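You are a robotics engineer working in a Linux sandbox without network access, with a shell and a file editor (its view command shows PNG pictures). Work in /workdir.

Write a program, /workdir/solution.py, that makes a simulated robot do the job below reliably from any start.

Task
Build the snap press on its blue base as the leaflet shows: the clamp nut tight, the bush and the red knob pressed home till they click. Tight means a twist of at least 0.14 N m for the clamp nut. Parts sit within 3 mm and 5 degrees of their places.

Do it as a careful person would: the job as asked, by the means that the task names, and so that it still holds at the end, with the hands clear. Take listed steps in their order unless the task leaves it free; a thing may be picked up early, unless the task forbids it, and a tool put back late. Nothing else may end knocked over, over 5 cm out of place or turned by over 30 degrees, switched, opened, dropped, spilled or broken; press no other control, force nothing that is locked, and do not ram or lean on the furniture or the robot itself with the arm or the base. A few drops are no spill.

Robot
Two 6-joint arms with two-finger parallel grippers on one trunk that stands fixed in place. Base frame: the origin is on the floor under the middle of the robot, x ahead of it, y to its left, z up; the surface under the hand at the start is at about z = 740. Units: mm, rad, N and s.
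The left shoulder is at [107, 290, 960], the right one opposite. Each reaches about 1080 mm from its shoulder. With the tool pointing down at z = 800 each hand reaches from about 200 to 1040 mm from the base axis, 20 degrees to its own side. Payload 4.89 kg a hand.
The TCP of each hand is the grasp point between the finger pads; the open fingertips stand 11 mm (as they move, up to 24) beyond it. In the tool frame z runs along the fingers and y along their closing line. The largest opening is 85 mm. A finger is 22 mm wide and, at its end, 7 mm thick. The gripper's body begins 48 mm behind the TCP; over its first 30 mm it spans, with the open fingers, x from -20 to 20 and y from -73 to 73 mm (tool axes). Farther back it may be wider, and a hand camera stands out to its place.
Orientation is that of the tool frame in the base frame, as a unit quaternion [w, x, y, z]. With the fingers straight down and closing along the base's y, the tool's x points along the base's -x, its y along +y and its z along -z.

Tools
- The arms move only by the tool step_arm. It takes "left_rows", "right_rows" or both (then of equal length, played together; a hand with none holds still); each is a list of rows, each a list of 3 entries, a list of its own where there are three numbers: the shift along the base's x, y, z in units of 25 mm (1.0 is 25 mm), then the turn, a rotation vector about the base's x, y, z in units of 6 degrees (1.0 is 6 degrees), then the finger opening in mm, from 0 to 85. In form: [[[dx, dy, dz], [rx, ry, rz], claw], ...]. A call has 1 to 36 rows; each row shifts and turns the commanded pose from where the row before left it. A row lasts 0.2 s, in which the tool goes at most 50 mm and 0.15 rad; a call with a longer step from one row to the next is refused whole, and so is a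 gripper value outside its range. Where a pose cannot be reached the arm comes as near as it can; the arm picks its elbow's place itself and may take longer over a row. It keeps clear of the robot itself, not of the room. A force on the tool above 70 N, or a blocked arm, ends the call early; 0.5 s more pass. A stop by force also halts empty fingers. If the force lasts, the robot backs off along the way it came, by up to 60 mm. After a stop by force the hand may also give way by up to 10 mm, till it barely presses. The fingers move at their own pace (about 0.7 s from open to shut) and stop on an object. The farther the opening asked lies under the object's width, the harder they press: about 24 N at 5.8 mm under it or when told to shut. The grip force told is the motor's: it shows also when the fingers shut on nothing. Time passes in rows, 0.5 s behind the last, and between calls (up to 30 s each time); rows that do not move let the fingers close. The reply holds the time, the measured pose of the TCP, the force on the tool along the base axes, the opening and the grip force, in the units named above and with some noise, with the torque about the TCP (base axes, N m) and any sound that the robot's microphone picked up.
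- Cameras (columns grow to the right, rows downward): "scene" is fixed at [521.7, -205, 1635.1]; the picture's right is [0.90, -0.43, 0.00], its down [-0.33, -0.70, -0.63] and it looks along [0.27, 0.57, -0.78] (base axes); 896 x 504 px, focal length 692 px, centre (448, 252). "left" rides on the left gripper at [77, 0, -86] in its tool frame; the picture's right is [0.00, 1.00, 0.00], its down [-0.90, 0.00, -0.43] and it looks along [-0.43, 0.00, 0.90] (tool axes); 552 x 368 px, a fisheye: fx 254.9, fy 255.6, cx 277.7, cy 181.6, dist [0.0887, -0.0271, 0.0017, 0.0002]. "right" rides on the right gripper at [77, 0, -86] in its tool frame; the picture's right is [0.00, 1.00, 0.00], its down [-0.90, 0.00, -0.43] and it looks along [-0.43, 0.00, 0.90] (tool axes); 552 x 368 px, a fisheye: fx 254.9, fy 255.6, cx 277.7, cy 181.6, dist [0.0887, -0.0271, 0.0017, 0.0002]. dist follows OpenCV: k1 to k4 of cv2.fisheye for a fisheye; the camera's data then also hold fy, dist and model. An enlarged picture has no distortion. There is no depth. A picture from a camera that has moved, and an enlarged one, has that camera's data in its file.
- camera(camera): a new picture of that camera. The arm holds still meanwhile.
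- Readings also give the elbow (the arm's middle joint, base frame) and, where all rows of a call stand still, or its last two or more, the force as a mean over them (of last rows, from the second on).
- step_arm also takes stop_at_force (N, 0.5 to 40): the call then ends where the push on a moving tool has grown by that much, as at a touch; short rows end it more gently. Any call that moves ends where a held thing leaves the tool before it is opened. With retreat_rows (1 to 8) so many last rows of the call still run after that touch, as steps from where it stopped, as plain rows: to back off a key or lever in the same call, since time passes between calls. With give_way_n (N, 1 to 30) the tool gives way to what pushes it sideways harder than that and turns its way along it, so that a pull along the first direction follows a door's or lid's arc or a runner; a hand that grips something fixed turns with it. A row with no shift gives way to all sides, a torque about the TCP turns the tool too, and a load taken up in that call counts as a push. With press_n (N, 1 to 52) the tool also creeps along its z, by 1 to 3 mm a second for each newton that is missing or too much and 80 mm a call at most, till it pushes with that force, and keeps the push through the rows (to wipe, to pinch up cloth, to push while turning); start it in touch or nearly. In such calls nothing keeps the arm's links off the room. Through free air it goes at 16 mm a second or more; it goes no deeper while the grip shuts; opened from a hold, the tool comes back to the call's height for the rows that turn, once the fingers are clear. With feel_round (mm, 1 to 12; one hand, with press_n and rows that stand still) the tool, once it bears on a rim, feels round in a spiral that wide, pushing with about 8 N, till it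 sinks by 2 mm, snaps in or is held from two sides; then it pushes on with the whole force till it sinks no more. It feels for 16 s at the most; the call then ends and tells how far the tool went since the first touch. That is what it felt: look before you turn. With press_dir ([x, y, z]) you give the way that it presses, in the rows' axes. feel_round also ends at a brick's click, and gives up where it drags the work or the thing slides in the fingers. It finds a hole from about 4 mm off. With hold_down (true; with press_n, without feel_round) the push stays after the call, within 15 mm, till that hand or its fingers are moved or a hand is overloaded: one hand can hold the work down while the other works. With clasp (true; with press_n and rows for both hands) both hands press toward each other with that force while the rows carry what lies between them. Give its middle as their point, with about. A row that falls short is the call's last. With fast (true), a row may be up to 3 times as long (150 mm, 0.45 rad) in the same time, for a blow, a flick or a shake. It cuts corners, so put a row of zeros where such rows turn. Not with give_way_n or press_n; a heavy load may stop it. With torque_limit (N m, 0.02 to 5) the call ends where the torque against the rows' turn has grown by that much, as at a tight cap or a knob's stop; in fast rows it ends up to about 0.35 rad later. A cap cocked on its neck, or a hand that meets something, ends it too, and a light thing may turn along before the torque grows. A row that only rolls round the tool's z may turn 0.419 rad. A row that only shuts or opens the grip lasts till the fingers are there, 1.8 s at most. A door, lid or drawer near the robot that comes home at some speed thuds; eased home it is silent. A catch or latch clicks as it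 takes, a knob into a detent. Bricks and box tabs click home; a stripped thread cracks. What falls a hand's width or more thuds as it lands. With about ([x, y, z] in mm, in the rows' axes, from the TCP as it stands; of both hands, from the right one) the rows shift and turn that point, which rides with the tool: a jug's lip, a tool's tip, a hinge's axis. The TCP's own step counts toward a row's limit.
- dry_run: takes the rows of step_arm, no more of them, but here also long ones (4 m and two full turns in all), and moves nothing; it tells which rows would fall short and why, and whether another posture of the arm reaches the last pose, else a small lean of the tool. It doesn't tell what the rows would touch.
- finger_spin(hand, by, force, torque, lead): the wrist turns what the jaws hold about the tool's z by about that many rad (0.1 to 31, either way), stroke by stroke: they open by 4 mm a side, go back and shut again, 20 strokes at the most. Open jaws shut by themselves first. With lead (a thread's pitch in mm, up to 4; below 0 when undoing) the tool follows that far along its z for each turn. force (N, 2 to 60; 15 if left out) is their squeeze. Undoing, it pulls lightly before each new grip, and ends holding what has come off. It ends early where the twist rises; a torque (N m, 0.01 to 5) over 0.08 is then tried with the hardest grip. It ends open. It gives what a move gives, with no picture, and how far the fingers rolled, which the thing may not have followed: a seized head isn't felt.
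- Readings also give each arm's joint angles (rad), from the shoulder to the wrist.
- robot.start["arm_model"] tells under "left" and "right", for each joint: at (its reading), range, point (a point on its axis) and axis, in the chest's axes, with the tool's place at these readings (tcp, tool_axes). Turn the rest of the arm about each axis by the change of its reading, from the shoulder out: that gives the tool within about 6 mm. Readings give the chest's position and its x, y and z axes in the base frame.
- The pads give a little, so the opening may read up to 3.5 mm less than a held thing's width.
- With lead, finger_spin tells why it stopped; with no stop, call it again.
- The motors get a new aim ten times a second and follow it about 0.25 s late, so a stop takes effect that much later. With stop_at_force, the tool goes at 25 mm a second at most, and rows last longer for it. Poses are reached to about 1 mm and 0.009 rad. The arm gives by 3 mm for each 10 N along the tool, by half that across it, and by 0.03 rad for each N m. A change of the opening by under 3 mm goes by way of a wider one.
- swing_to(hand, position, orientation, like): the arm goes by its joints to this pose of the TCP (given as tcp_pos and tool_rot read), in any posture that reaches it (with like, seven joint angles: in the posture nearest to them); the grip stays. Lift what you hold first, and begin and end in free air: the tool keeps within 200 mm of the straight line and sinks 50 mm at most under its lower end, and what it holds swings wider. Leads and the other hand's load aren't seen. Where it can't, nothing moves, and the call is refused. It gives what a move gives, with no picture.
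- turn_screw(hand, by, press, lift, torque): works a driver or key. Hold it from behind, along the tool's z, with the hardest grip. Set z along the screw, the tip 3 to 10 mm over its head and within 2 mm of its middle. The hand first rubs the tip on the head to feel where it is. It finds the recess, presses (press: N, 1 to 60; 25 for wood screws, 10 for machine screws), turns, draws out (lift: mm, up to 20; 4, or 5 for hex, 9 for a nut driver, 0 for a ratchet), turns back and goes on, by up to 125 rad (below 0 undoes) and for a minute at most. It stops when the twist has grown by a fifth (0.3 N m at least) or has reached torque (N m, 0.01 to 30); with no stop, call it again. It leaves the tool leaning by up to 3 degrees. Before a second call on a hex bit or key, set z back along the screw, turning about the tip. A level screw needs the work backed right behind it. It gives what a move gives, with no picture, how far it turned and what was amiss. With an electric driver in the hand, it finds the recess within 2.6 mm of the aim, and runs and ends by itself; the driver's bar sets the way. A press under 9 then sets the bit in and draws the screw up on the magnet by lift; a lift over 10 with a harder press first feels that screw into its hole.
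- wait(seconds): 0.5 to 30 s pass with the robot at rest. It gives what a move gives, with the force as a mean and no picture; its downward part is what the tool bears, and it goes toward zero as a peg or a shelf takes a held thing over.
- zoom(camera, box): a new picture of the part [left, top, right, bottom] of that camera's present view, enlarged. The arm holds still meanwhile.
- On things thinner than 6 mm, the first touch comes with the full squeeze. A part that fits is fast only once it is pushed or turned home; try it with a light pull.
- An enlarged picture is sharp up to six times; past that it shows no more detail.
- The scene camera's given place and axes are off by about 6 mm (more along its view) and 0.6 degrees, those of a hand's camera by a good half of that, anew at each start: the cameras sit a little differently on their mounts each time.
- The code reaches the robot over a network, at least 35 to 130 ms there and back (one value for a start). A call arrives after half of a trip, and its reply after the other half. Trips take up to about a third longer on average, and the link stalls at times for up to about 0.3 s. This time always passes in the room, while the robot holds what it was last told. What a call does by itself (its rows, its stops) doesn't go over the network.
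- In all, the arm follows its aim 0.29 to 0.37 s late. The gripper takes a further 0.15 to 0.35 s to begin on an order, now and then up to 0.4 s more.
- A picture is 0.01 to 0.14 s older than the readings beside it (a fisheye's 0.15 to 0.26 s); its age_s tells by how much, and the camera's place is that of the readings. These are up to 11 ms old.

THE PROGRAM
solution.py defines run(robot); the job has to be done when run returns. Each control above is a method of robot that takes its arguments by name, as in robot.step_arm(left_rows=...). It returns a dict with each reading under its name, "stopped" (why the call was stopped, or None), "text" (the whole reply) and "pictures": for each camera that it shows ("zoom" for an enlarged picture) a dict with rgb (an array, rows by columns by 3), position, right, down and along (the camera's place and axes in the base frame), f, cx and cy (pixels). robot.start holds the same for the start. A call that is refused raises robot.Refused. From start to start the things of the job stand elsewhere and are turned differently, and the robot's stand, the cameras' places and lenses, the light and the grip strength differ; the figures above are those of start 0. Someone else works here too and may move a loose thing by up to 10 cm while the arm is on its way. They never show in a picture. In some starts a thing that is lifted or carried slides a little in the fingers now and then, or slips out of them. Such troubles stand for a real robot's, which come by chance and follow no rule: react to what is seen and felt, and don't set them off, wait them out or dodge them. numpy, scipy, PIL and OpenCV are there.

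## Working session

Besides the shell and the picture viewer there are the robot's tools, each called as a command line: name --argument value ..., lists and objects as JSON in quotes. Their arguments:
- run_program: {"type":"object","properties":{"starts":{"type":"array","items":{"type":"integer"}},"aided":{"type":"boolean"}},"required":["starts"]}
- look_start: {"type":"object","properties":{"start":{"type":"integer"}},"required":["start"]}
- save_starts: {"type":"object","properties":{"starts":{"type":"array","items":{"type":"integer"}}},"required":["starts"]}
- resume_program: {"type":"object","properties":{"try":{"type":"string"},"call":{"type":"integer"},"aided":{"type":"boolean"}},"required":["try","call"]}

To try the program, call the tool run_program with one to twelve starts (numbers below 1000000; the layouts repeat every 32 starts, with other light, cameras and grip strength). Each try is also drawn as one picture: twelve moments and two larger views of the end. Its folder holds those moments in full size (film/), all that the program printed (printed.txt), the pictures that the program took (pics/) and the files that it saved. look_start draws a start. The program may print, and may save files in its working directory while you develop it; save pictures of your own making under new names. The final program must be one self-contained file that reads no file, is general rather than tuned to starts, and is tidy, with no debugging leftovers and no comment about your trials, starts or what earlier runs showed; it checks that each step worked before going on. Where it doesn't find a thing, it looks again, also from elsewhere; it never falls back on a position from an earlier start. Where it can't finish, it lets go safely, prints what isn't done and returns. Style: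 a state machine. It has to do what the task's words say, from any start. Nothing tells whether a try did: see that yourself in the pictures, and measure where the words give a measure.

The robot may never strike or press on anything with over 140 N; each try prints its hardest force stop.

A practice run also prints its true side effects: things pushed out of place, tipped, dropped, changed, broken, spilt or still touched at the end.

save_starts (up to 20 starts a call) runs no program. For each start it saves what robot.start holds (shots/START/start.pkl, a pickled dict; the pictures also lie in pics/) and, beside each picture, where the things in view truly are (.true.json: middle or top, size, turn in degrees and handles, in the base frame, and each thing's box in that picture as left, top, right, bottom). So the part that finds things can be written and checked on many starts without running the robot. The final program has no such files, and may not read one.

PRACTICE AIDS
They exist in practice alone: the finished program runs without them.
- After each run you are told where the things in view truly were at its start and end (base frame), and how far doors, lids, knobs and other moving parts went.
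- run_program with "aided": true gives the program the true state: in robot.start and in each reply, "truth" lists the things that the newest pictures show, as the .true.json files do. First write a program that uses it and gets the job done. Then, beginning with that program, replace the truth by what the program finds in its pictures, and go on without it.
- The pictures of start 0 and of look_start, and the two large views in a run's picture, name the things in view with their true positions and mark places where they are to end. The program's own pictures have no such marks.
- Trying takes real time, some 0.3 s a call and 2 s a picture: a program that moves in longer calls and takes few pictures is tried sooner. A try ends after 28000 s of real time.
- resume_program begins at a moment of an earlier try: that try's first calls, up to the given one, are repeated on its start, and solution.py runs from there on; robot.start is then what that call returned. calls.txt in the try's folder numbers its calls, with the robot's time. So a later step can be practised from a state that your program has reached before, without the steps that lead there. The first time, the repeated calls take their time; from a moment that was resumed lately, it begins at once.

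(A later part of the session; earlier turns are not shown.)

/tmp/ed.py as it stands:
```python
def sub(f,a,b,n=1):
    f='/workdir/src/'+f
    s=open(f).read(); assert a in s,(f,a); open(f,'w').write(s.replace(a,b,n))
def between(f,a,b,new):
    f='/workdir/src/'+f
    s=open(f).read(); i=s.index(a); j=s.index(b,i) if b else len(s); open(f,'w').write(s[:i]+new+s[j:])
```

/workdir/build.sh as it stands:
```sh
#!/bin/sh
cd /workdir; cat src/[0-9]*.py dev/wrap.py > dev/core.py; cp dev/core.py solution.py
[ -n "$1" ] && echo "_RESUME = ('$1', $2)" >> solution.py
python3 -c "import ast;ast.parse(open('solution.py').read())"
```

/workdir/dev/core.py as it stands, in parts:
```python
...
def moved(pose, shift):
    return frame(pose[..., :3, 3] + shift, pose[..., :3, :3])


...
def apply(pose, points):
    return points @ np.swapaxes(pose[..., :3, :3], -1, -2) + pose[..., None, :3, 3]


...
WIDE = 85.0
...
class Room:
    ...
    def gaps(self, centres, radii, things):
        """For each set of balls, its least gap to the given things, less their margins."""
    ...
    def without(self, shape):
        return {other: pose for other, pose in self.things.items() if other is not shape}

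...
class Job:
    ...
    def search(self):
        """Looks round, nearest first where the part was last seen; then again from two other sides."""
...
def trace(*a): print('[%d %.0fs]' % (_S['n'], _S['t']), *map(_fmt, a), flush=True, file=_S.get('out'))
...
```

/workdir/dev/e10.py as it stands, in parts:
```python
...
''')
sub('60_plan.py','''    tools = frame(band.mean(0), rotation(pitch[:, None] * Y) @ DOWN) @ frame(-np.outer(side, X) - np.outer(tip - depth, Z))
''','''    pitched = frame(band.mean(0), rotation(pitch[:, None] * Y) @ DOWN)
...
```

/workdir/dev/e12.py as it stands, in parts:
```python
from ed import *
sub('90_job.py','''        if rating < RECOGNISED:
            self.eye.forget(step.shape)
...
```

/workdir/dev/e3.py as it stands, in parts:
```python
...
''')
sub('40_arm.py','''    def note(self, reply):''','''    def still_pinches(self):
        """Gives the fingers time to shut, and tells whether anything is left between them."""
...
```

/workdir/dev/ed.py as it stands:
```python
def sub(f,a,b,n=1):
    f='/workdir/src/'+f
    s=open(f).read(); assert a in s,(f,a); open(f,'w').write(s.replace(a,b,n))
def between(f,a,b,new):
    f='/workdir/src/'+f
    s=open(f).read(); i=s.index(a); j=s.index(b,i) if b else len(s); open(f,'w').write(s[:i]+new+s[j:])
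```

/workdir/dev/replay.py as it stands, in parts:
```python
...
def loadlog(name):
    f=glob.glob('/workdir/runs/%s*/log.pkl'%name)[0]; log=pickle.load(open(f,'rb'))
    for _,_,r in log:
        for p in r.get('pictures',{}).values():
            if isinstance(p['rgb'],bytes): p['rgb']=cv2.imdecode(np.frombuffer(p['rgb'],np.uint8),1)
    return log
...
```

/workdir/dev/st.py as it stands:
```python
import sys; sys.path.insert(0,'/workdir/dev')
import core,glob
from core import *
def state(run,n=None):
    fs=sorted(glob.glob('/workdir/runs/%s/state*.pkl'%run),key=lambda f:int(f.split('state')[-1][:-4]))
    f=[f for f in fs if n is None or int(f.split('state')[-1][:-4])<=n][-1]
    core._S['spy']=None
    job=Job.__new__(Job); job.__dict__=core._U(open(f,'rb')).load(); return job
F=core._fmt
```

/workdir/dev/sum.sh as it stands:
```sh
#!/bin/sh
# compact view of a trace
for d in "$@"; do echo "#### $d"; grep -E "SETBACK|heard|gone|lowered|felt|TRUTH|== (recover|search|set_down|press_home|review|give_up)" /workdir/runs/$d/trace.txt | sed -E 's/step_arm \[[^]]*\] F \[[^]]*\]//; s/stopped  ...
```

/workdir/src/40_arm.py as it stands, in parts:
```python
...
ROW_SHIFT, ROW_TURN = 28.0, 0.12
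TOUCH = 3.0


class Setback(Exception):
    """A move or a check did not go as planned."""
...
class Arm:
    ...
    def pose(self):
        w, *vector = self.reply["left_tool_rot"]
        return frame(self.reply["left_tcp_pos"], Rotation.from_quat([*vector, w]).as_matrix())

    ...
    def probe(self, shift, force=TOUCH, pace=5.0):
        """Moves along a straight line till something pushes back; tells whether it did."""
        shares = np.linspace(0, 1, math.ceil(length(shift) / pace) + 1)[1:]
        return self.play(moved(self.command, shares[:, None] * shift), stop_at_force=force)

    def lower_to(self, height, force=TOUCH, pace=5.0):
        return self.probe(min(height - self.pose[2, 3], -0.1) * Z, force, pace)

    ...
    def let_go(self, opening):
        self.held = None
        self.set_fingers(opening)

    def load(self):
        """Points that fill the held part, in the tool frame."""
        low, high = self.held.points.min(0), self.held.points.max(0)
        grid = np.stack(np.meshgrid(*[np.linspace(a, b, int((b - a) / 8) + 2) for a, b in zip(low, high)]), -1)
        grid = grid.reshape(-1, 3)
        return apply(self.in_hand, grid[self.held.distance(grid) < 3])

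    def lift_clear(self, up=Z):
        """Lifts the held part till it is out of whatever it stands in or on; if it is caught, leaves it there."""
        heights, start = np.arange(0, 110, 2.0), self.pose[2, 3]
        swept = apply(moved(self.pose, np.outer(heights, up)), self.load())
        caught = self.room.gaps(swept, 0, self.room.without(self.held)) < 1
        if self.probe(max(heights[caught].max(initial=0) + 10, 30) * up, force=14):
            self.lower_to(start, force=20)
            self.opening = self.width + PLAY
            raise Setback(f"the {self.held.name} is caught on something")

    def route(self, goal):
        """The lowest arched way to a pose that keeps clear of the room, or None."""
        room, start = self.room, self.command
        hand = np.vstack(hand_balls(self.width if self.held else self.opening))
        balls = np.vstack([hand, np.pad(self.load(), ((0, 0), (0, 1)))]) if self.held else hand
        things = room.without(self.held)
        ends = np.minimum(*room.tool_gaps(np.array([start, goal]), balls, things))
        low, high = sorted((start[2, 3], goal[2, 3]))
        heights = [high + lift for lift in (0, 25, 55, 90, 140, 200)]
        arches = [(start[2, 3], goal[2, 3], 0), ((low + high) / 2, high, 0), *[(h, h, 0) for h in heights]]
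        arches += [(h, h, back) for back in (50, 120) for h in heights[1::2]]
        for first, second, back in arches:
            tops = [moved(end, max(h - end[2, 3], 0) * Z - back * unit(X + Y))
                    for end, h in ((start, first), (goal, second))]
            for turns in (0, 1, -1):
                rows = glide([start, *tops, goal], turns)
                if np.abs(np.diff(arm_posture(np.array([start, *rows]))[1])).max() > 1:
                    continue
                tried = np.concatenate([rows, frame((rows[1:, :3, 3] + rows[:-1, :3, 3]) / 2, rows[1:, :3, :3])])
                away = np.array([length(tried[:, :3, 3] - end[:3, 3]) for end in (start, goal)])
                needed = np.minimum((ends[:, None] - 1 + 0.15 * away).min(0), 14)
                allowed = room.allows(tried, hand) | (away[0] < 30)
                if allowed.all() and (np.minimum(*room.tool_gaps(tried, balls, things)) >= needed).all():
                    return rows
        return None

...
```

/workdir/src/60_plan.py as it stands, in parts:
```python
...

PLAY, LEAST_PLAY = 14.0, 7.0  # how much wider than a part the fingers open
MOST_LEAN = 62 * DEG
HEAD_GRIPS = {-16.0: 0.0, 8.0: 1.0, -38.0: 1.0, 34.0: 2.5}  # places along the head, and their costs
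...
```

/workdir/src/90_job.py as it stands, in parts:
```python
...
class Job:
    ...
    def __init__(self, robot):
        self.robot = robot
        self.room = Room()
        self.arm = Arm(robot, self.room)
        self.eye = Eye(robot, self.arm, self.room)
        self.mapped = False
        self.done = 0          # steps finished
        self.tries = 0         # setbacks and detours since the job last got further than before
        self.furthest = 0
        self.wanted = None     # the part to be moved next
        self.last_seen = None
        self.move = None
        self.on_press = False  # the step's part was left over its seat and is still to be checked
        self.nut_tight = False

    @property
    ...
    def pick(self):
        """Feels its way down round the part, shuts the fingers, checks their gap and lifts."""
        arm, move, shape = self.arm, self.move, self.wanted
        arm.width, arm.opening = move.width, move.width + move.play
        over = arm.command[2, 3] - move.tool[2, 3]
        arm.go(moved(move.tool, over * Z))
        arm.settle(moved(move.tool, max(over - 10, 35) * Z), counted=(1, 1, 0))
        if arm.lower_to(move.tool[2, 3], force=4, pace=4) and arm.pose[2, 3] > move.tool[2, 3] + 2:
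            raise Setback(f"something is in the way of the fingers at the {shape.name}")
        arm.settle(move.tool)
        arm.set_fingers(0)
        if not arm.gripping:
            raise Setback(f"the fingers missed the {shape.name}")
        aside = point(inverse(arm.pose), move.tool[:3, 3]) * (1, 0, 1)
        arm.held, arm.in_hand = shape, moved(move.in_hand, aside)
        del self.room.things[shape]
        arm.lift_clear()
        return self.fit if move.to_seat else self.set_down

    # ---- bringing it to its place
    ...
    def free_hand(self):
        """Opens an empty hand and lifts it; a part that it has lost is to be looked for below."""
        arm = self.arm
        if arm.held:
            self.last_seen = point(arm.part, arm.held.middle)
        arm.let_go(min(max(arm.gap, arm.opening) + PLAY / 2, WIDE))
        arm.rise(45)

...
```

```bash
cd /workdir/dev; python3 - <<'EOF'
from ed import *
between('40_arm.py','    def lift_clear(self, up=Z):','    def route(self, goal):','''    def lift_clear(self):
        """Lifts the held part till it is out of whatever it stands in or on; if it is caught, leaves it there."""
        shape, start, heights = self.held, self.pose[2, 3], np.arange(0, 110, 2.0)
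        swept = apply(moved(self.pose, np.outer(heights, Z)), self.load())
        inside = self.room.gaps(swept, 0, self.room.without(shape)) < 1
        if self.probe(max(heights[inside].max(initial=0) + 10, 30) * Z, force=14):
            self.lower_to(start, force=20)
            self.let_go(self.width + LEAST_PLAY)
            raise Setback(f"the {shape.name} is caught on something")

''')
sub('60_plan.py','''PLAY, LEAST_PLAY = 14.0, 7.0  # how much wider than a part the fingers open
''','')
sub('40_arm.py','''TOUCH = 3.0
''','''TOUCH = 3.0
PLAY, LEAST_PLAY = 14.0, 7.0  # how much wider than a part the fingers open
''')
sub('90_job.py','''        self.on_press = False
        arm.lift_clear()
''','''        arm.lift_clear()
        self.on_press = False
''')
sub('90_job.py','''arm.opening) + PLAY / 2, WIDE))''','''arm.opening) + LEAST_PLAY, WIDE))''')
EOF
cd ..; ./build.sh 038_start64 81; cat runs/038_start64/calls.txt | sed -n 78,84p
```

```text
78 116.6 s step_arm
79 116.6 s zoom
80 121.2 s step_arm
81 121.3 s zoom
82 132.2 s step_arm
83 132.4 s zoom
84 132.6 s camera
```

resume_program --try "038_start64" --call 81 --aided true

```text
start 64: the program ran to its end; ended at 992 s after 370 calls; force stops 0; side effects: none; picture: runs/039_start64/film.png
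truly, at the start (base frame, mm): lower die middle [730.0, 384.0, 748.0], turned -28.0 degrees; column spacer middle [912.0, 224.0, 763.0], turned -171.0 degrees; press head middle [957.0, 95.0, 753.0], turned -86.0 degrees; return spring middle [810.0, 91.0, 755.0], turned -15.0 degrees; press ram middle [807.0, 522.0, 795.0], turned -119.0 degrees; clamp nut middle [680.0, 203.0, 748.0], turned -131.0 degrees; guide bush middle [851.0, 209.0, 754.0], turned -54.0 degrees; palm knob middle [612.0, 199.0, 755.0], turned 105.0 degrees; ram block middle [828.0, 510.0, 757.0], turned -29.0 degrees
truly, at the end (base frame, mm): lower die middle [827.0, 347.0, 764.0], turned -28.0 degrees; column spacer middle [826.0, 261.0, 779.0], turned 165.0 degrees; press head middle [827.0, 305.0, 814.0], turned -90.0 degrees; return spring middle [826.0, 346.0, 851.0], turned 28.0 degrees; press ram middle [827.0, 348.0, 839.0], turned -145.0 degrees; clamp nut middle [827.0, 262.0, 836.0], turned -148.0 degrees; guide bush middle [827.0, 347.0, 821.0], turned -14.0 degrees; palm knob middle [827.0, 349.0, 891.0], turned 146.0 degrees; form neck middle [772.0, 32.0, 759.0], turned -90.0 degrees; ram block middle [828.0, 510.0, 757.0], turned -29.0 degrees
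setback: the press head left the fingers
setback: the return spring left the fingers
the press is built
real 837 cpu 102
```

```bash
cd /workdir; dev/sum.sh 039_start64 | cut -c1-200 | head -50; tail -2 solution.py
```

```text
#### 039_start64
[104 170s] lowered 42.77 [ 0.68 -0.28 0. ]
[109 178s] lowered 17.40 [ 1.28 -0.5 0. ]
[132 212s] == set_down press head
[133 214s] SETBACK the press head left the fingers
[133 214s] == recover press head
[136 218s] == review press head
[136 218s] == search press head
[153 249s] == set_down press head
[185 298s] lowered 21.16 [-0.04 -0.49 0. ]
[186 306s] felt -1.15 [-0.29 -0.44 -1.15]
[210 349s] lowered 12.73 [-0.8 -1.05 0. ]
[215 355s] lowered 7.77 [-0.46 -0.03 0. ]
[269 627s] lowered 19.58 [-0.39 0.61 -0.01]
[274 632s] lowered 18.53 [ 0.09 -0.04 0. ]
[279 638s] lowered 18.46 [ 0.37 -0.12 0. ]
[280 647s] felt 13.58 [ 3.4 1.19 13.58]
[287 654s] lowered 22.59 [ 1.01 1.06 -0.02]
[288 669s] felt 12.62 [-5.24 0.25 12.62]
[293 675s] lowered 6.06 [-0.17 -0.74 0.02]
[299 685s] == press_home guide bush
[303 695s] gap 0.20 ['heard: snap', ' TOUCH']
[323 739s] gap 0.40 ['heard: thud', ' the held thing left the tool']
[323 739s] SETBACK the return spring left the fingers
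[323 739s] == recover return spring
[326 743s] == review return spring
[326 743s] == search return spring
[350 781s] lowered -1.78 [ 0.38 -0.42 0.01]
[375 826s] lowered 45.73 [ 0.79 -1.47 0.03]
[380 832s] lowered 45.66 [-0.89 1.95 -0.05]
[385 838s] lowered 45.71 [ 1. -0.03 0. ]
[390 843s] lowered 45.65 [-1.05 0.28 -0.01]
[391 860s] felt 42.08 [-1.03 -0.18 42.08]
[396 865s] lowered 45.48 [ 1.23 0.7 -0.01]
[397 883s] felt 41.35 [ 3.62 -1.93 41.35]
[403 889s] lowered 45.84 [ 0.57 -1.94 0.04]
[404 906s] felt 41.60 [ 3.65 -3.1 41.6 ]
[413 922s] lowered -1.29 [-0.51 0.93 -0.02]
[442 976s] gap 43.80 ['heard: snap', ' TOUCH']
[442 976s] lowered 0.25 [ 0.17 -1.12 0.03]
[451 992s] TRUTH [('die', [827.0, 347.0, 764.0], 0), ('spacer', [826.0, 261.0, 779.0], 0), ('head', [827.0, 305.0, 814.0], 1), ('spring', [826.0, 346.0, 851.0], 179), ('ram', [827.0, 348.0, 839.0], 1)
            _pk.dump(spy.log, open('log.pkl', 'wb'))
_RESUME = ('038_start64', 81)
```

```bash
cd /workdir; awk -F'[][ ]' '$2>=356 && $2<=420' runs/039_start64/trace.txt | cut -c1-200; cd dev; cat replay.py | head -30
```

```text
[356 792s] measure return spring <827.9 347.9 835.8 t1.0 y90> 0.83 off [ 0.61  0.17 -1.23]
[356 792s] == accept return spring
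[356 792s] == choose return spring
[356 792s] == approach press ram
[356 792s] plan press ram 14.00 False pick <804.2 512.9 842.5 t149.9 y-105> goal <827.2 346.0 789.6 t1.3 y45> True place <820.8 341.9 887.4 t150.8 y-134>
[358 798s] confirm press ram <806.9 521.9 744.8 t0.4 y0> 0.45 [ 0.3   0.23 -0.02]
[359 798s] plan press ram 14.00 False pick <804.2 512.7 842.5 t149.6 y-105> goal <827.2 346.0 789.6 t1.3 y45> True place <820.8 341.9 887.4 t150.8 y-134>
[359 798s] == pick press ram
[369 815s] == fit press ram
[371 818s] in hand press ram <827.9 350.1 887.3 t0.9 y45> 0.55 level/closing/up [ 3.23  0.04 -1.32] swing -0.23 [0.55 0.55 0.52 0.52 0.52 0.51 0.55 0.55 0.5  0.5  0.5 ]
[375 826s]     step_arm [819.1, 338.8, 934.6] F [-0.1, 0.5, 1.3] gap 23.70 ['stopped in row 21 (left hand): TOUCH']
[375 826s] lowered 45.73 [ 0.79 -1.47  0.03]
[377 827s] in hand press ram <827.6 346.8 841.9 t0.8 y44> 0.60 level/closing/up [-0.    0.03  0.03] swing 0.00 [0.6  0.6  0.56 0.56 0.53 0.49 0.5  0.48 0.56 0.56 0.56]
[380 832s]     step_arm [817.5, 342.1, 934.5] F [0.1, 0.0, 0.6] gap 23.70 ['stopped in row 6 (left hand): TOUCH']
[380 832s] lowered 45.66 [-0.89  1.95 -0.05]
[382 833s] in hand press ram <826.2 348.9 842.8 t1.0 y44> 0.62 level/closing/up [-0.    0.04  0.05] swing 0.00 [0.62 0.62 0.56 0.56 0.56 0.5  0.48 0.51 0.57 0.57 0.57]
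[385 838s]     step_arm [819.2, 340.3, 934.5] F [0.7, 0.3, 0.7] gap 23.70 ['stopped in row 5 (left hand): TOUCH']
[385 838s] lowered 45.71 [ 1.   -0.03  0.  ]
[387 839s] in hand press ram <827.1 347.6 843.2 t0.8 y43> 0.59 level/closing/up [-0.    0.01 -0.05] swing 0.00 [0.58 0.59 0.54 0.54 0.55 0.48 0.49 0.48 0.54 0.54 0.54]
[390 843s]     step_arm [817.4, 340.6, 934.5] F [-1.2, 0.1, 0.0] gap 23.70 ['stopped in row 6 (left hand): TOUCH']
[390 843s] lowered 45.65 [-1.05  0.28 -0.01]
[391 860s]     step_arm [816.9, 339.4, 930.9] F [-0.8, 1.6, 7.5] gap 23.70 ['the left tool went since the first touch: [-0.6, -1.2, -3.5]']
[391 860s] felt 42.08 [-1.03 -0.18 42.08]
[393 861s] in hand press ram <825.6 345.9 839.5 t1.1 y42> 0.57 level/closing/up [-0.   -0.02  3.54] swing 0.00 [0.3  0.57 0.26 0.53 0.52 0.2  0.48 0.46 0.25 0.52 0.52]
[396 865s]     step_arm [819.9, 342.4, 930.8] F [0.2, 0.4, 2.7] gap 23.70 ['stopped in row 4 (left hand): TOUCH']
[396 865s] lowered 45.48 [ 1.23  0.7  -0.01]
[397 883s]     step_arm [822.1, 338.0, 926.7] F [-1.0, 3.3, 7.6] gap 23.70 ['the left tool went since the first touch: [2.6, -3.9, -4.1]']
[397 883s] felt 41.35 [ 3.62 -1.93 41.35]
[399 884s] in hand press ram <827.3 345.7 838.7 t2.4 y41> 0.48 level/closing/up [ 0.   -0.05  4.57] swing 0.00 [0.2  0.4  0.14 0.36 0.36 0.09 0.31 0.32 0.17 0.48 0.48]
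[400 884s] in hand press ram <827.5 345.5 838.7 t2.2 y41> 0.44 level/closing/up [ 0.   -0.03  4.6 ] swing 0.00 [0.18 0.36 0.13 0.31 0.31 0.07 0.28 0.27 0.15 0.44 0.44]
[403 889s]     step_arm [817.6, 339.5, 926.6] F [-0.5, -0.5, 0.7] gap 23.70 ['stopped in row 4 (left hand): TOUCH']
[403 889s] lowered 45.84 [ 0.57 -1.94  0.04]
[404 906s]     step_arm [822.1, 337.4, 922.4] F [-1.1, 2.6, 5.9] gap 23.70 ['the left tool went since the first touch: [4.9, -1.8, -4.2]']
[404 906s] felt 41.60 [ 3.65 -3.1  41.6 ]
[406 907s] in hand press ram <825.6 337.3 840.2 t5.3 y41> 0.46 level/closing/up [ 0.   -0.    5.16] swing 3.77 [0.19 0.39 0.15 0.46 0.18 0.09 0.42 0.43 0.19 0.38 0.38]
[407 907s] in hand press ram <825.3 337.1 840.1 t5.5 y41> 0.39 level/closing/up [-0.    0.02  5.08] swing 3.97 [0.16 0.34 0.11 0.39 0.36 0.05 0.34 0.11 0.17 0.34 0.34]
[409 910s] in hand press ram <825.1 338.2 876.8 t5.1 y41> 0.55 level/closing/up [-0.   -0.01 -0.07] swing 0.00 [0.49 0.49 0.44 0.44 0.44 0.39 0.39 0.34 0.55 0.55 0.55]
[413 922s]     step_arm [818.7, 341.6, 873.7] F [0.5, 0.5, 0.7] gap 23.70 ['stopped in row 6 (left hand): TOUCH']
[413 922s] lowered -1.29 [-0.51  0.93 -0.02]
[415 925s] == check press ram
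[419 933s] measure press ram <827.4 346.3 788.8 t1.6 y90> 0.55 off [ 0.11  0.34 -0.75]
[419 933s] == accept press ram
[419 933s] == choose press ram
[419 933s] == approach palm knob
[419 933s] plan palm knob 14.00 False pick <612.1 199.6 767.4 t180.0 y135> goal <827.2 348.7 876.3 t1.3 y0> True place <827.2 349.3 902.8 t178.7 y-180>
import sys,pickle,glob,numpy as np,cv2
sys.path.insert(0,'/workdir/dev')
def loadlog(name):
    f=glob.glob('/workdir/runs/%s*/log.pkl'%name)[0]; log=pickle.load(open(f,'rb'))
    for _,_,r in log:
        for p in r.get('pictures',{}).values():
            if isinstance(p['rgb'],bytes): p['rgb']=cv2.imdecode(np.frombuffer(p['rgb'],np.uint8),1)
    return log
class End(BaseException): pass
class Fake:
    replay=True
    class Refused(Exception): pass
    def __init__(s,log,upto=10**9): s.log=log; s.start=log[0][2]; s.i=0; s.upto=upto
    def __getattr__(s,name):
        def call(**k):
            s.i+=1
            if s.i>=min(len(s.log),s.upto): raise End('end')
            n,kk,r=s.log[s.i]
            if n!=name: raise End(f'diverged at {s.i}: {name} vs {n}')
            return r
        return call
if __name__=='__main__':
    import core
    try: core.run(Fake(loadlog(sys.argv[1]),int(sys.argv[2]) if len(sys.argv)>2 else 10**9))
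    except End as e: print(e)
```

```bash
cd /workdir/dev; cat > t24.py <<'EOF'
import sys
from replay import *
log=loadlog(sys.argv[1]); off=int(sys.argv[2]); a,b=int(sys.argv[3]),int(sys.argv[4]); names=sys.argv[5:]
last=None
for i in range(a-off,min(b+1-off,len(log))):
    n,k,r=log[i]
    T=[(t['name'].split()[-1],t['centre'],t['tilt']) for t in r.get('truth',[]) if t['name'].split()[-1] in names]
    if T!=last: print(i+off,n,r.get('left_tcp_pos'),r.get('left_force'),*T)
    last=T
EOF
python3 t24.py 039_start64 81 356 415 ram spring bush | cut -c1-200; cd ..; grep -h "lowered\|felt\|== fit" runs/03[0358]_*/trace.txt | awk '/== fit/{if(n)c[name" "n]++; name=$NF; n=0} /lowered/{n++} END{for(k in c)print k,c[k]}' | sort | awk '{a[$1]=a[$1]" "$2":"$3} END{for(k in a)print k,a[k]}'
```

```text
356 zoom None None ('spring', [828.0, 348.0, 851.0], 179) ('ram', [807.0, 522.0, 795.0], 0) ('bush', [827.0, 347.0, 821.0], 1)
369 step_arm [804.6, 513.9, 883.7] [0.3, -0.2, -1.0] ('spring', [828.0, 348.0, 851.0], 179) ('ram', [807.0, 523.0, 836.0], 0) ('bush', [827.0, 347.0, 821.0], 1)
370 step_arm [819.5, 343.2, 986.6] [0.3, 0.3, -0.4] ('spring', [828.0, 348.0, 851.0], 179) ('ram', [826.0, 349.0, 939.0], 1) ('bush', [827.0, 347.0, 821.0], 1)
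372 step_arm [817.3, 341.0, 973.6] [0.0, 0.4, -1.4] ('spring', [828.0, 348.0, 851.0], 179) ('ram', [824.0, 346.0, 926.0], 1) ('bush', [827.0, 347.0, 821.0], 1)
373 step_arm [818.6, 340.5, 971.2] [0.5, 1.0, -1.1] ('spring', [828.0, 348.0, 851.0], 179) ('ram', [825.0, 346.0, 923.0], 1) ('bush', [827.0, 347.0, 821.0], 1)
374 step_arm [819.0, 340.5, 969.6] [0.0, 0.4, -0.3] ('spring', [828.0, 348.0, 851.0], 179) ('ram', [825.0, 346.0, 922.0], 1) ('bush', [827.0, 347.0, 821.0], 1)
375 step_arm [819.1, 338.8, 934.6] [-0.1, 0.5, 1.3] ('spring', [826.0, 346.0, 851.0], 179) ('ram', [826.0, 344.0, 887.0], 1) ('bush', [827.0, 347.0, 821.0], 1)
376 step_arm [819.0, 339.9, 941.2] [0.3, -0.6, -1.4] ('spring', [826.0, 346.0, 851.0], 179) ('ram', [825.0, 345.0, 893.0], 1) ('bush', [827.0, 347.0, 821.0], 1)
378 step_arm [818.4, 341.8, 939.7] [0.5, 0.3, -0.6] ('spring', [826.0, 346.0, 851.0], 179) ('ram', [825.0, 347.0, 892.0], 1) ('bush', [827.0, 347.0, 821.0], 1)
379 step_arm [818.4, 341.8, 938.4] [0.2, -1.0, -1.9] ('spring', [826.0, 346.0, 851.0], 179) ('ram', [825.0, 347.0, 891.0], 1) ('bush', [827.0, 347.0, 821.0], 1)
380 step_arm [817.5, 342.1, 934.5] [0.1, 0.0, 0.6] ('spring', [825.0, 346.0, 851.0], 179) ('ram', [824.0, 347.0, 887.0], 2) ('bush', [827.0, 347.0, 821.0], 1)
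381 step_arm [817.6, 342.3, 942.1] [0.1, 0.6, -1.5] ('spring', [825.0, 346.0, 851.0], 179) ('ram', [824.0, 347.0, 894.0], 2) ('bush', [827.0, 347.0, 821.0], 1)
383 step_arm [818.9, 340.2, 941.0] [0.4, -1.0, -1.3] ('spring', [825.0, 346.0, 851.0], 179) ('ram', [825.0, 345.0, 893.0], 2) ('bush', [827.0, 347.0, 821.0], 1)
384 step_arm [819.1, 340.5, 937.6] [0.0, 0.6, -1.9] ('spring', [825.0, 346.0, 851.0], 179) ('ram', [825.0, 346.0, 890.0], 2) ('bush', [827.0, 347.0, 821.0], 1)
385 step_arm [819.2, 340.3, 934.5] [0.7, 0.3, 0.7] ('spring', [825.0, 346.0, 851.0], 179) ('ram', [825.0, 345.0, 887.0], 2) ('bush', [827.0, 347.0, 821.0], 1)
386 step_arm [818.4, 340.8, 942.5] [-0.1, -0.3, -0.2] ('spring', [825.0, 345.0, 851.0], 179) ('ram', [824.0, 346.0, 895.0], 2) ('bush', [827.0, 347.0, 821.0], 1)
388 step_arm [817.6, 341.3, 941.3] [0.6, 0.2, -1.2] ('spring', [825.0, 345.0, 851.0], 179) ('ram', [824.0, 346.0, 894.0], 2) ('bush', [827.0, 347.0, 821.0], 1)
389 step_arm [818.2, 340.0, 940.3] [0.3, 0.2, -1.3] ('spring', [824.0, 345.0, 851.0], 179) ('ram', [824.0, 345.0, 892.0], 2) ('bush', [827.0, 347.0, 821.0], 1)
390 step_arm [817.4, 340.6, 934.5] [-1.2, 0.1, 0.0] ('spring', [824.0, 345.0, 851.0], 179) ('ram', [824.0, 345.0, 887.0], 2) ('bush', [827.0, 347.0, 821.0], 1)
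391 step_arm [816.9, 339.4, 930.9] [-0.8, 1.6, 7.5] ('spring', [824.0, 345.0, 851.0], 179) ('ram', [824.0, 345.0, 886.0], 2) ('bush', [827.0, 347.0, 821.0], 1)
392 step_arm [817.3, 339.7, 935.3] [0.6, 0.1, -0.8] ('spring', [823.0, 345.0, 851.0], 179) ('ram', [823.0, 345.0, 891.0], 2) ('bush', [827.0, 347.0, 821.0], 1)
394 step_arm [819.6, 342.4, 931.0] [0.6, -0.3, 1.9] ('spring', [823.0, 345.0, 851.0], 179) ('ram', [826.0, 347.0, 887.0], 3) ('bush', [827.0, 347.0, 821.0], 1)
395 step_arm [819.7, 342.6, 930.8] [-0.3, -0.6, 5.4] ('spring', [824.0, 345.0, 851.0], 179) ('ram', [826.0, 347.0, 886.0], 3) ('bush', [827.0, 347.0, 821.0], 1)
396 step_arm [819.9, 342.4, 930.8] [0.2, 0.4, 2.7] ('spring', [823.0, 345.0, 851.0], 179) ('ram', [826.0, 347.0, 887.0], 3) ('bush', [827.0, 347.0, 821.0], 1)
397 step_arm [822.1, 338.0, 926.7] [-1.0, 3.3, 7.6] ('spring', [824.0, 345.0, 851.0], 179) ('ram', [828.0, 344.0, 886.0], 4) ('bush', [827.0, 347.0, 821.0], 1)
398 step_arm [822.0, 337.4, 930.0] [0.3, -0.3, -1.7] ('spring', [824.0, 344.0, 851.0], 179) ('ram', [827.0, 343.0, 890.0], 4) ('bush', [827.0, 347.0, 821.0], 1)
401 step_arm [816.8, 339.5, 927.0] [-0.3, 1.9, 6.4] ('spring', [824.0, 344.0, 851.0], 179) ('ram', [824.0, 344.0, 887.0], 3) ('bush', [827.0, 347.0, 821.0], 1)
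402 step_arm [816.7, 339.6, 926.9] [0.2, 1.8, 8.1] ('spring', [824.0, 345.0, 851.0], 179) ('ram', [824.0, 344.0, 886.0], 3) ('bush', [827.0, 347.0, 821.0], 1)
403 step_arm [817.6, 339.5, 926.6] [-0.5, -0.5, 0.7] ('spring', [824.0, 344.0, 851.0], 179) ('ram', [825.0, 344.0, 887.0], 3) ('bush', [827.0, 347.0, 821.0], 1)
404 step_arm [822.1, 337.4, 922.4] [-1.1, 2.6, 5.9] ('spring', [825.0, 343.0, 851.0], 179) ('ram', [828.0, 343.0, 887.0], 5) ('bush', [827.0, 347.0, 821.0], 1)
405 step_arm [821.4, 335.9, 926.0] [-0.9, 0.5, -0.2] ('spring', [824.0, 340.0, 851.0], 179) ('ram', [827.0, 341.0, 890.0], 6) ('bush', [827.0, 347.0, 821.0], 1)
407 zoom None None ('spring', [824.0, 340.0, 851.0], 179) ('ram', [827.0, 341.0, 890.0], 5) ('bush', [827.0, 347.0, 821.0], 1)
408 step_arm [822.0, 335.5, 962.7] [-0.4, -0.4, -1.0] ('spring', [824.0, 340.0, 851.0], 179) ('ram', [828.0, 341.0, 927.0], 6) ('bush', [827.0, 347.0, 821.0], 1)
410 step_arm [817.4, 340.4, 952.7] [0.2, -0.7, -1.2] ('spring', [824.0, 340.0, 851.0], 179) ('ram', [826.0, 346.0, 918.0], 2) ('bush', [827.0, 347.0, 821.0], 1)
411 step_arm [817.4, 340.2, 951.1] [-0.2, 0.3, -1.9] ('spring', [824.0, 340.0, 851.0], 179) ('ram', [826.0, 346.0, 916.0], 2) ('bush', [827.0, 347.0, 821.0], 1)
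412 step_arm [818.8, 341.7, 880.8] [0.0, -2.0, -0.7] ('spring', [826.0, 346.0, 851.0], 179) ('ram', [827.0, 348.0, 846.0], 1) ('bush', [827.0, 347.0, 821.0], 1)
413 step_arm [818.7, 341.6, 873.7] [0.5, 0.5, 0.7] ('spring', [826.0, 346.0, 851.0], 179) ('ram', [827.0, 348.0, 839.0], 2) ('bush', [827.0, 347.0, 821.0], 1)
414 step_arm [819.1, 342.8, 873.8] [0.6, -0.2, -0.2] ('spring', [826.0, 346.0, 851.0], 179) ('ram', [827.0, 348.0, 839.0], 1) ('bush', [827.0, 347.0, 821.0], 1)
spacer  1:35 2:7
nut  1:33 2:7
die  1:35 2:7
bush  1:10 2:6 3:19 4:4 5:1
ram  1:35 2:4 4:1
knob  1:38
spring  1:23 2:11 3:4 4:4
head  1:39 2:1
```

```bash
cd /workdir; grep -H "in hand" runs/03[0-9]_*/trace.txt | python3 -c "
import sys,re
n=0
for l in sys.stdin:
    m=re.search(r'runs/(\S+)/trace.txt:\[(\d+).*in hand (.*?) <.*> (\S+) level/closing/up \[(.*?)\] swing (\S+) \[(.*)\]',l)
    v=[float(x) for x in m[5].split()]; n+=1
    if abs(v[0])>0.8: print(m[1],m[2],m[3],m[4],v,m[6],m[7])
print(n)
"
```

```text
030_start35 153 press head 0.62 [1.9, 0.0, 0.16] 10.18 0.24 0.18 0.19 0.55 0.55 0.14 0.62 0.6 
031_start38 142 press head 0.70 [0.95, 0.01, -1.52] -1.20 0.63 0.62 0.63 0.63 0.63 0.7  0.7  0.7 
031_start38 249 guide bush 0.68 [-0.98, 0.02, -0.39] -1.79 0.44 0.31 0.41 0.4  0.38 0.68 0.61 0.64
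032_start38 169 press head 0.73 [1.91, 0.07, 0.11] 0.44 0.71 0.71 0.7  0.7  0.7  0.72 0.73 0.71
033_start43 284 press ram 0.33 [-1.56, 0.0, -10.99] -6.71 0.15 0.21 0.1  0.16 0.26 0.04 0.32 0.33
034_start43 330 press ram 0.32 [-3.27, -0.03, -4.29] 0.08 0.29 0.21 0.24 0.11 0.11 0.17 0.32 0.31
034_start43 331 press ram 0.25 [-4.25, -0.04, -8.35] 2.12 0.24 0.09 0.19 0.06 0.12 0.13 0.25 0.2 
035_start50 323 press ram 0.51 [3.4, 0.04, -1.25] 0.18 0.49 0.49 0.44 0.45 0.44 0.48 0.51 0.5  0.44 0.44 0.44
035_start64 123 column spacer 0.72 [-0.85, 0.03, -1.78] 0.03 0.67 0.67 0.62 0.42 0.62 0.72 0.72 0.56
035_start64 150 press head 0.58 [1.54, 0.08, -0.62] 0.14 0.58 0.58 0.58 0.58 0.57 0.58 0.58 0.36
035_start64 366 guide bush 0.75 [4.27, 0.02, -0.24] -0.05 0.71 0.71 0.66 0.66 0.7  0.64 0.7  0.75
035_start64 504 press ram 0.55 [3.07, 0.02, -1.31] 0.18 0.54 0.54 0.5  0.5  0.5  0.52 0.55 0.55 0.49 0.49 0.49
035_start68 251 guide bush 0.72 [3.15, -0.03, -0.25] -0.12 0.71 0.71 0.66 0.66 0.66 0.68 0.71 0.72
037_start64 508 press ram 0.54 [5.05, -0.01, -1.9] 0.98 0.5  0.5  0.48 0.46 0.48 0.49 0.54 0.54 0.45 0.45 0.45
038_start73 247 guide bush 0.64 [1.22, -0.0, 1.52] 20.91 0.58 0.59 0.56 0.59 0.6  0.51 0.64 0.6 
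038_start78 285 press ram 0.50 [4.76, -0.03, -1.78] -0.08 0.47 0.47 0.42 0.42 0.42 0.45 0.5  0.49 0.46 0.46 0.46
038_start78 286 press ram 0.44 [4.03, -0.04, -1.54] 0.15 0.42 0.42 0.38 0.38 0.38 0.4  0.44 0.42 0.42 0.42 0.42
039_start64 371 press ram 0.55 [3.23, 0.04, -1.32] -0.23 0.55 0.55 0.52 0.52 0.52 0.51 0.55 0.55 0.5  0.5  0.5 
571
```

```bash
cd /workdir; cat src/20_vision.py; cat dev/t15.py dev/ov.py
```

```text
# --------------------------------------------------------------------------- pictures

SIGHT_STEPS = np.array([0.8, 2, 4, 7, 11, 16, 22, 29, 37, 46, 56, 67, 79, 92, 106, 121, 137])
CHROMA_GAIN = 2.0
EDGE_FLOOR = 0.12  # per mm: the slope of tone that counts as half an edge


class View:
    """One picture with its camera, a pinhole or a fisheye."""

    def __init__(self, picture):
        self.rgb = picture["rgb"]
        self.pose = frame(picture["position"], np.column_stack([picture[k] for k in ("right", "down", "along")]))
        self.carrier = self.pose  # the frame on which the camera is mounted
        self.focal = np.array([picture["f"], picture.get("fy", picture["f"])], float)
        self.centre = np.array([picture["cx"], picture["cy"]], float)
        self.dist = picture.get("dist")
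        self.size = np.array(self.rgb.shape[1::-1])
        self.blocked = np.zeros(self.rgb.shape[:2], bool)
        logs = np.log(cv2.GaussianBlur(self.rgb.astype(np.float32), (0, 0), 0.7) + 14)
        self.tone = np.dstack([logs[..., 1], logs[..., 0] - logs[..., 1], logs[..., 2] - logs[..., 1]])
        self.slopes, self.firm_slopes = {}, {}
        self.things = {}  # shape: pose of what may stand in the way

    @property
    def eye(self):
        return self.pose[:3, 3]

    def bend(self, angle):
        return angle * np.polyval([*self.dist[::-1], 1], angle ** 2)

    def project(self, points):
        local = (points - self.eye) @ self.pose[:3, :3]
        if self.dist is None:
            return self.centre + self.focal * local[..., :2] / np.maximum(local[..., 2:], 1)
        angle = np.arctan2(length(local[..., :2]), local[..., 2])
        return self.centre + self.focal * unit(local[..., :2]) * self.bend(angle)[..., None]

    def rays(self, pixels):
        flat = (np.asarray(pixels, float) - self.centre) / self.focal
        if self.dist is not None:
            angles = np.linspace(0, 1.5, 200)
            flat = unit(flat) * np.tan(np.interp(length(flat), self.bend(angles), angles))[..., None]
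        return unit(np.concatenate([flat, np.ones_like(flat[..., :1])], -1)) @ self.pose[:3, :3].T

    def ground(self, pixels, height):
        rays = self.rays(pixels)
        return self.eye + rays * ((height - self.eye[2]) / np.minimum(rays[..., 2], -1e-3))[..., None]

    def scale(self, place):
        """Pixels for each mm at a place."""
        if self.dist is None:
            return self.focal[0] / max((place - self.eye) @ self.pose[:3, 2], 1)
        return self.focal[0] / length(place - self.eye)

    def shows(self, pixels):
        inside = np.all((pixels > 2) & (pixels < self.size - 3), -1)
        return inside & ~self.pick(self.blocked, pixels)

    @property
    def grid(self):
        return np.stack(np.meshgrid(*map(np.arange, self.size)), -1)

    def block(self, centres, radii):
        """Marks what lies behind the given balls, or outside the lens's circle, as not shown."""
        rays = self.rays(self.grid[1::3, 1::3]).astype(np.float32)
        sight = centres - self.eye
        hidden = rays @ unit(sight).T > np.cos(np.arcsin(np.minimum(radii / length(sight), 1)))
        hidden = hidden.any(-1) | (rays @ self.pose[:3, 2] < math.cos(60 * DEG))
        self.blocked = cv2.resize(hidden.astype(np.uint8), tuple(self.size), interpolation=cv2.INTER_NEAREST) > 0

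    def pick(self, image, pixels):
        at = np.clip(np.rint(pixels), 0, self.size - 1).astype(int)
        return image[at[..., 1], at[..., 0]]

    def edges(self, blur):
        """The tone's slopes as doubled-angle vectors, so that an edge's sign does not matter."""
        blur = round(max(blur, 0.6), 1)
        if blur not in self.slopes:
            smooth = cv2.GaussianBlur(self.tone * np.float32([1, CHROMA_GAIN, CHROMA_GAIN]), (0, 0), blur)
            dy, dx = np.gradient(smooth, axis=(0, 1))
            self.slopes[blur] = ((dx + 1j * dy) ** 2).sum(-1).astype(np.complex64)
        return self.slopes[blur]

    def firm_edges(self, scale):
        """Blurred edges, all of about the same weight, for a coarse search."""
        scale = round(5 * scale) / 5 or scale
        if scale not in self.firm_slopes:
            self.firm_slopes[scale] = firmness(self.edges(0.5 * scale), 1.5 * scale).astype(np.complex64)
        return self.firm_slopes[scale]

    def silhouette(self, shape, pose, grow=0.0):
        mask = np.zeros(self.blocked.shape, np.uint8)
        rim = int(2 * grow * self.scale(pose[:3, 3]))
        for piece in shape.pieces:
            hull = cv2.convexHull(np.clip(self.project(apply(pose, piece.points)), -4e3, 4e3).round().astype(np.int32))
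            cv2.fillConvexPoly(mask, hull, 1)
            if rim:
                cv2.polylines(mask, [hull], True, 1, rim)
        return mask > 0


def resample(points, spacing):
    """Even steps along a closed line, with the line's direction at each."""
    closed = np.vstack([points, points[:1]])
    run = np.concatenate([[0], np.cumsum(length(np.diff(closed, axis=0)))])
    count = int(np.clip(run[-1] / spacing, 28, 110))
    steps = (np.arange(count) + 0.5) * run[-1] / count
    along = [np.column_stack([np.interp((steps + lead) % run[-1], run, column) for column in closed.T])
             for lead in (0, -0.4, 0.4)]
    return along[0], unit(along[2] - along[1])


@dataclass
class Outline:
    """Points on the edges of a part that a view should show, and their normals in the picture."""
    points: np.ndarray
    pixels: np.ndarray
    normals: np.ndarray
    marked: np.ndarray
    seen: float

    @property
    def doubled(self):
        return (self.normals[:, 0] - 1j * self.normals[:, 1]) ** 2


def outline(shape, pose, view, spacing=1.2):
    eye = point(inverse(pose), view.eye)
    found = []
    for piece in shape.pieces:
        lines = [(mark, True) for mark in piece.top if eye[2] > mark[0, 2] + 0.12 * length(eye)]
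        lines += [(mark, True) for mark in piece.bottom if eye[2] < mark[0, 2] - 0.12 * length(eye)]
        pixels = view.project(apply(pose, piece.points)).astype(np.float32)
        lines.append((piece.points[cv2.convexHull(pixels, returnPoints=False).ravel()], False))
        for line, marked in lines:
            points, along = resample(line, spacing)
            sight = points[:, None] + unit(eye - points)[:, None] * SIGHT_STEPS[:, None]
            free = np.ones(len(points), bool)
            for other in shape.pieces:
                if other is not piece:
                    free &= other.distance(sight).min(1) > 0
            found.append((points[free], along[free], np.full(free.sum(), marked)))
    points, along, marked = (np.concatenate(column) for column in zip(*found))
    pixels = view.project(apply(pose, points))
    normals = unit(view.project(apply(pose, points + 0.1 * along)) - pixels)[:, ::-1] * [1, -1]
    shown = view.shows(pixels)
    sight = apply(pose, points[:, None] + unit(eye - points)[:, None] * SIGHT_STEPS[:, None])
    for other, place in view.things.items():
        if other is not shape and length(sight - point(place, other.middle)).min() < other.reach:
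            shown &= other.distance(apply(inverse(place), sight)).min(1) > -0.5
    return Outline(points[shown], pixels[shown], normals[shown], marked[shown], shown.mean())


def firmness(slopes, scale):
    """Slopes squashed to unit length at most, so that faint and strong edges count alike."""
    return slopes / (np.abs(slopes) + (EDGE_FLOOR / scale) ** 2)


def match(view, line, scale, window):
    """For each outline point: how far along its normal the picture's edge lies, and how clear it is."""
    slopes = view.edges(0.14 * scale)
    offsets = np.linspace(-1, 1, 21) * max(window * scale, 2.0)
    at = line.pixels[:, None] + line.normals[:, None] * offsets[:, None]
    sampled = map_coordinates(slopes, [at[..., 1], at[..., 0]], order=1, mode="nearest")
    strength = np.sqrt(np.maximum((sampled * line.doubled[:, None]).real, 0))
    inner = strength[:, 1:-1]
    peaks = inner * ((inner >= strength[:, :-2]) & (inner > strength[:, 2:]))
    best = np.argmax(np.sqrt(peaks) * np.exp(-(offsets[1:-1] / offsets[-1]) ** 2), 1)
    rows = np.arange(len(best))
    before, here, after = (strength[rows, best + k] for k in range(3))
    fine = np.clip(0.5 * (before - after) / np.minimum(before - 2 * here + after, -1e-9), -0.5, 0.5)
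    clear = (firmness(sampled[rows, best + 1], scale) * line.doubled).real * (peaks[rows, best] > 0)
    return offsets[best + 1] + fine * (offsets[1] - offsets[0]), np.maximum(clear, 0)


def nudged(pose, pivot, twist):
    """The pose shifted by twist[:3] and turned by twist[3:] about a point."""
    return frame(pivot + twist[:3], rotation(twist[3:])) @ moved(pose, -pivot)


def freedoms(shifts=(), turns=()):
    """Twists that a fit may use, each as long as the error to be expected along it."""
    return np.array([[*s, 0, 0, 0] for s in shifts] + [[0, 0, 0, *t] for t in turns], float)


def refine(shape, pose, views, twists, pivot=None, windows=(1.6, 1.3, 1.0, 0.8, 0.6, 0.5)):
    """Draws a pose onto the edges in the views, along the given twists."""
    pivot = shape.middle if pivot is None else pivot
    total = np.zeros(len(twists))
    for window in windows:
        centre = point(pose, pivot)
        rows, misses, weights = [], [], []
        for view in views:
            line, scale = outline(shape, pose, view), view.scale(centre)
            offset, clear = match(view, line, scale, window)
            points = apply(pose, line.points)
            flows = [view.project(points + 0.01 * (t[:3] + np.cross(t[3:], points - centre))) - line.pixels
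                     for t in twists]
            rows.append(np.column_stack([np.sum(flow * line.normals, 1) for flow in flows]) * 100 / scale)
            misses.append(offset / scale)
            weights.append(clear)
        rows, misses, weights = np.vstack(rows), np.concatenate(misses), np.concatenate(weights)
        step = np.zeros(len(twists))
        for _ in range(4):
            robust = weights / (1 + ((misses - rows @ step) / (0.35 * window)) ** 2)
            step = np.linalg.solve(rows.T * robust @ rows + np.eye(len(twists)), rows.T @ (robust * misses) - total)
        total += step
        pose = nudged(pose, centre, step @ twists)
    return pose


def slide(shape, pose, view, spread, ways=(X, Y)):
    """The best fit of the outline when only shifted along the given ways, by up to spread; with its score."""
    line, scale = outline(shape, pose, view, spacing=2.5), view.scale(point(pose, shape.middle))
    if len(line.points) < 12:
        return -1.0, pose
    steps = np.arange(-spread, spread + 0.1, max(0.7, spread / 18))
    shifts = np.stack(np.meshgrid(*[steps] * len(ways)), -1).reshape(-1, len(ways))
    shifts = shifts[length(shifts) <= spread + 0.4]
    flows = np.array([view.project(apply(pose, line.points) + way) - line.pixels for way in ways])
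    pixels = np.float32(line.pixels) + np.tensordot(np.float32(shifts), np.float32(flows), 1)
    scores = (view.pick(view.firm_edges(scale), pixels) @ np.complex64(line.doubled)).real / len(line.points)
    return scores.max(), moved(pose, shifts[scores.argmax()] @ np.array(ways))


def best(fits, count=1):
    """The highest rated of some (rating, ...) tuples."""
    return sorted(fits, key=lambda fit: -fit[0])[:count]


def support(shape, pose, view):
    """The share of the outline that lies on clear edges."""
    line, scale = outline(shape, pose, view), view.scale(point(pose, shape.middle))
    if len(line.points) < 20:
        return 0.0
    offset, clear = match(view, line, scale, 0.9)
    weights = np.where(line.marked, 1.0, 0.4 if shape.colour == "steel" else 1.0)
    return float(np.average(clear * np.exp(-(offset / (0.55 * scale + 0.3)) ** 2), weights=weights))


from st import *
job=state('030_start38',121); room=job.room; job.wanted=HEAD
room.things[HEAD]=HEAD.resting((779,313),room.table,-138*DEG,90,X); print(F(room.things[HEAD]),room.things[HEAD][:3,2])
for i in range(3):
    m=job.plan()
    if m is None or m.to_seat: break
    g=m.goal; t=g@inverse(m.in_hand); print('closing',t[:3,1],'along',t[:3,2])
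    break
room.things[HEAD]=HEAD.resting((779,313),room.table,-138*DEG,180,Y); m=job.plan()
# overlay: ov.py run offset shape call:x,y,z,tilt,yaw ...
from st import *
import pickle
run,off=sys.argv[1],int(sys.argv[2]); shape=[s for s in LOOSE if s.name.endswith(sys.argv[3])][0]
log=pickle.load(open('/workdir/runs/%s/log.pkl'%run,'rb')); job=state(run); eye,arm=job.eye,job.arm; arm.held=shape
ims=[]
for a in sys.argv[4:]:
    n,p=a.split(':'); i=j=int(n)-off; x,y,z,t,w=map(float,p.split(','))
    while 'left_tcp_pos' not in log[j][2]: j-=1
    arm.reply=log[j][2]; P=dict(list(log[i][2]['pictures'].values())[0]); P['rgb']=cv2.imdecode(np.frombuffer(P['rgb'],np.uint8),1)
    v=eye.develop(P); v.things={}; pose=frame([x,y,z],rotation(w*DEG*Z)@rotation(t*DEG*Y))
    im=v.rgb.copy(); k=560/im.shape[0]; im=cv2.resize(im,None,fx=k,fy=k)
    for u in outline(shape,pose,v).pixels: cv2.circle(im,tuple(((u+.5)*k-.5).round().astype(int)),1,(255,0,255),-1)
    ims.append(im); print([(t['centre'],t['tilt'],t.get('turn')) for t in log[j][2].get('truth',[]) if t['name']==shape.name],point(pose,shape.middle),support(shape,pose,v))
cv2.imwrite('/tmp/a.png',np.hstack(ims)[...,::-1])
```

```bash
cd /workdir/dev; python3 ov.py 039_start64 81 ram 371:825.6,347.8,888.6,0.7,45 371:827.9,350.1,887.3,0.9,45
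```

```text
[([826.0, 349.0, 939.0], 1, None)] [826.04 348.24 939.6 ] 0.37865640175565796
[([826.0, 349.0, 939.0], 1, None)] [828.47 350.67 938.29] 0.38359076569627176
```

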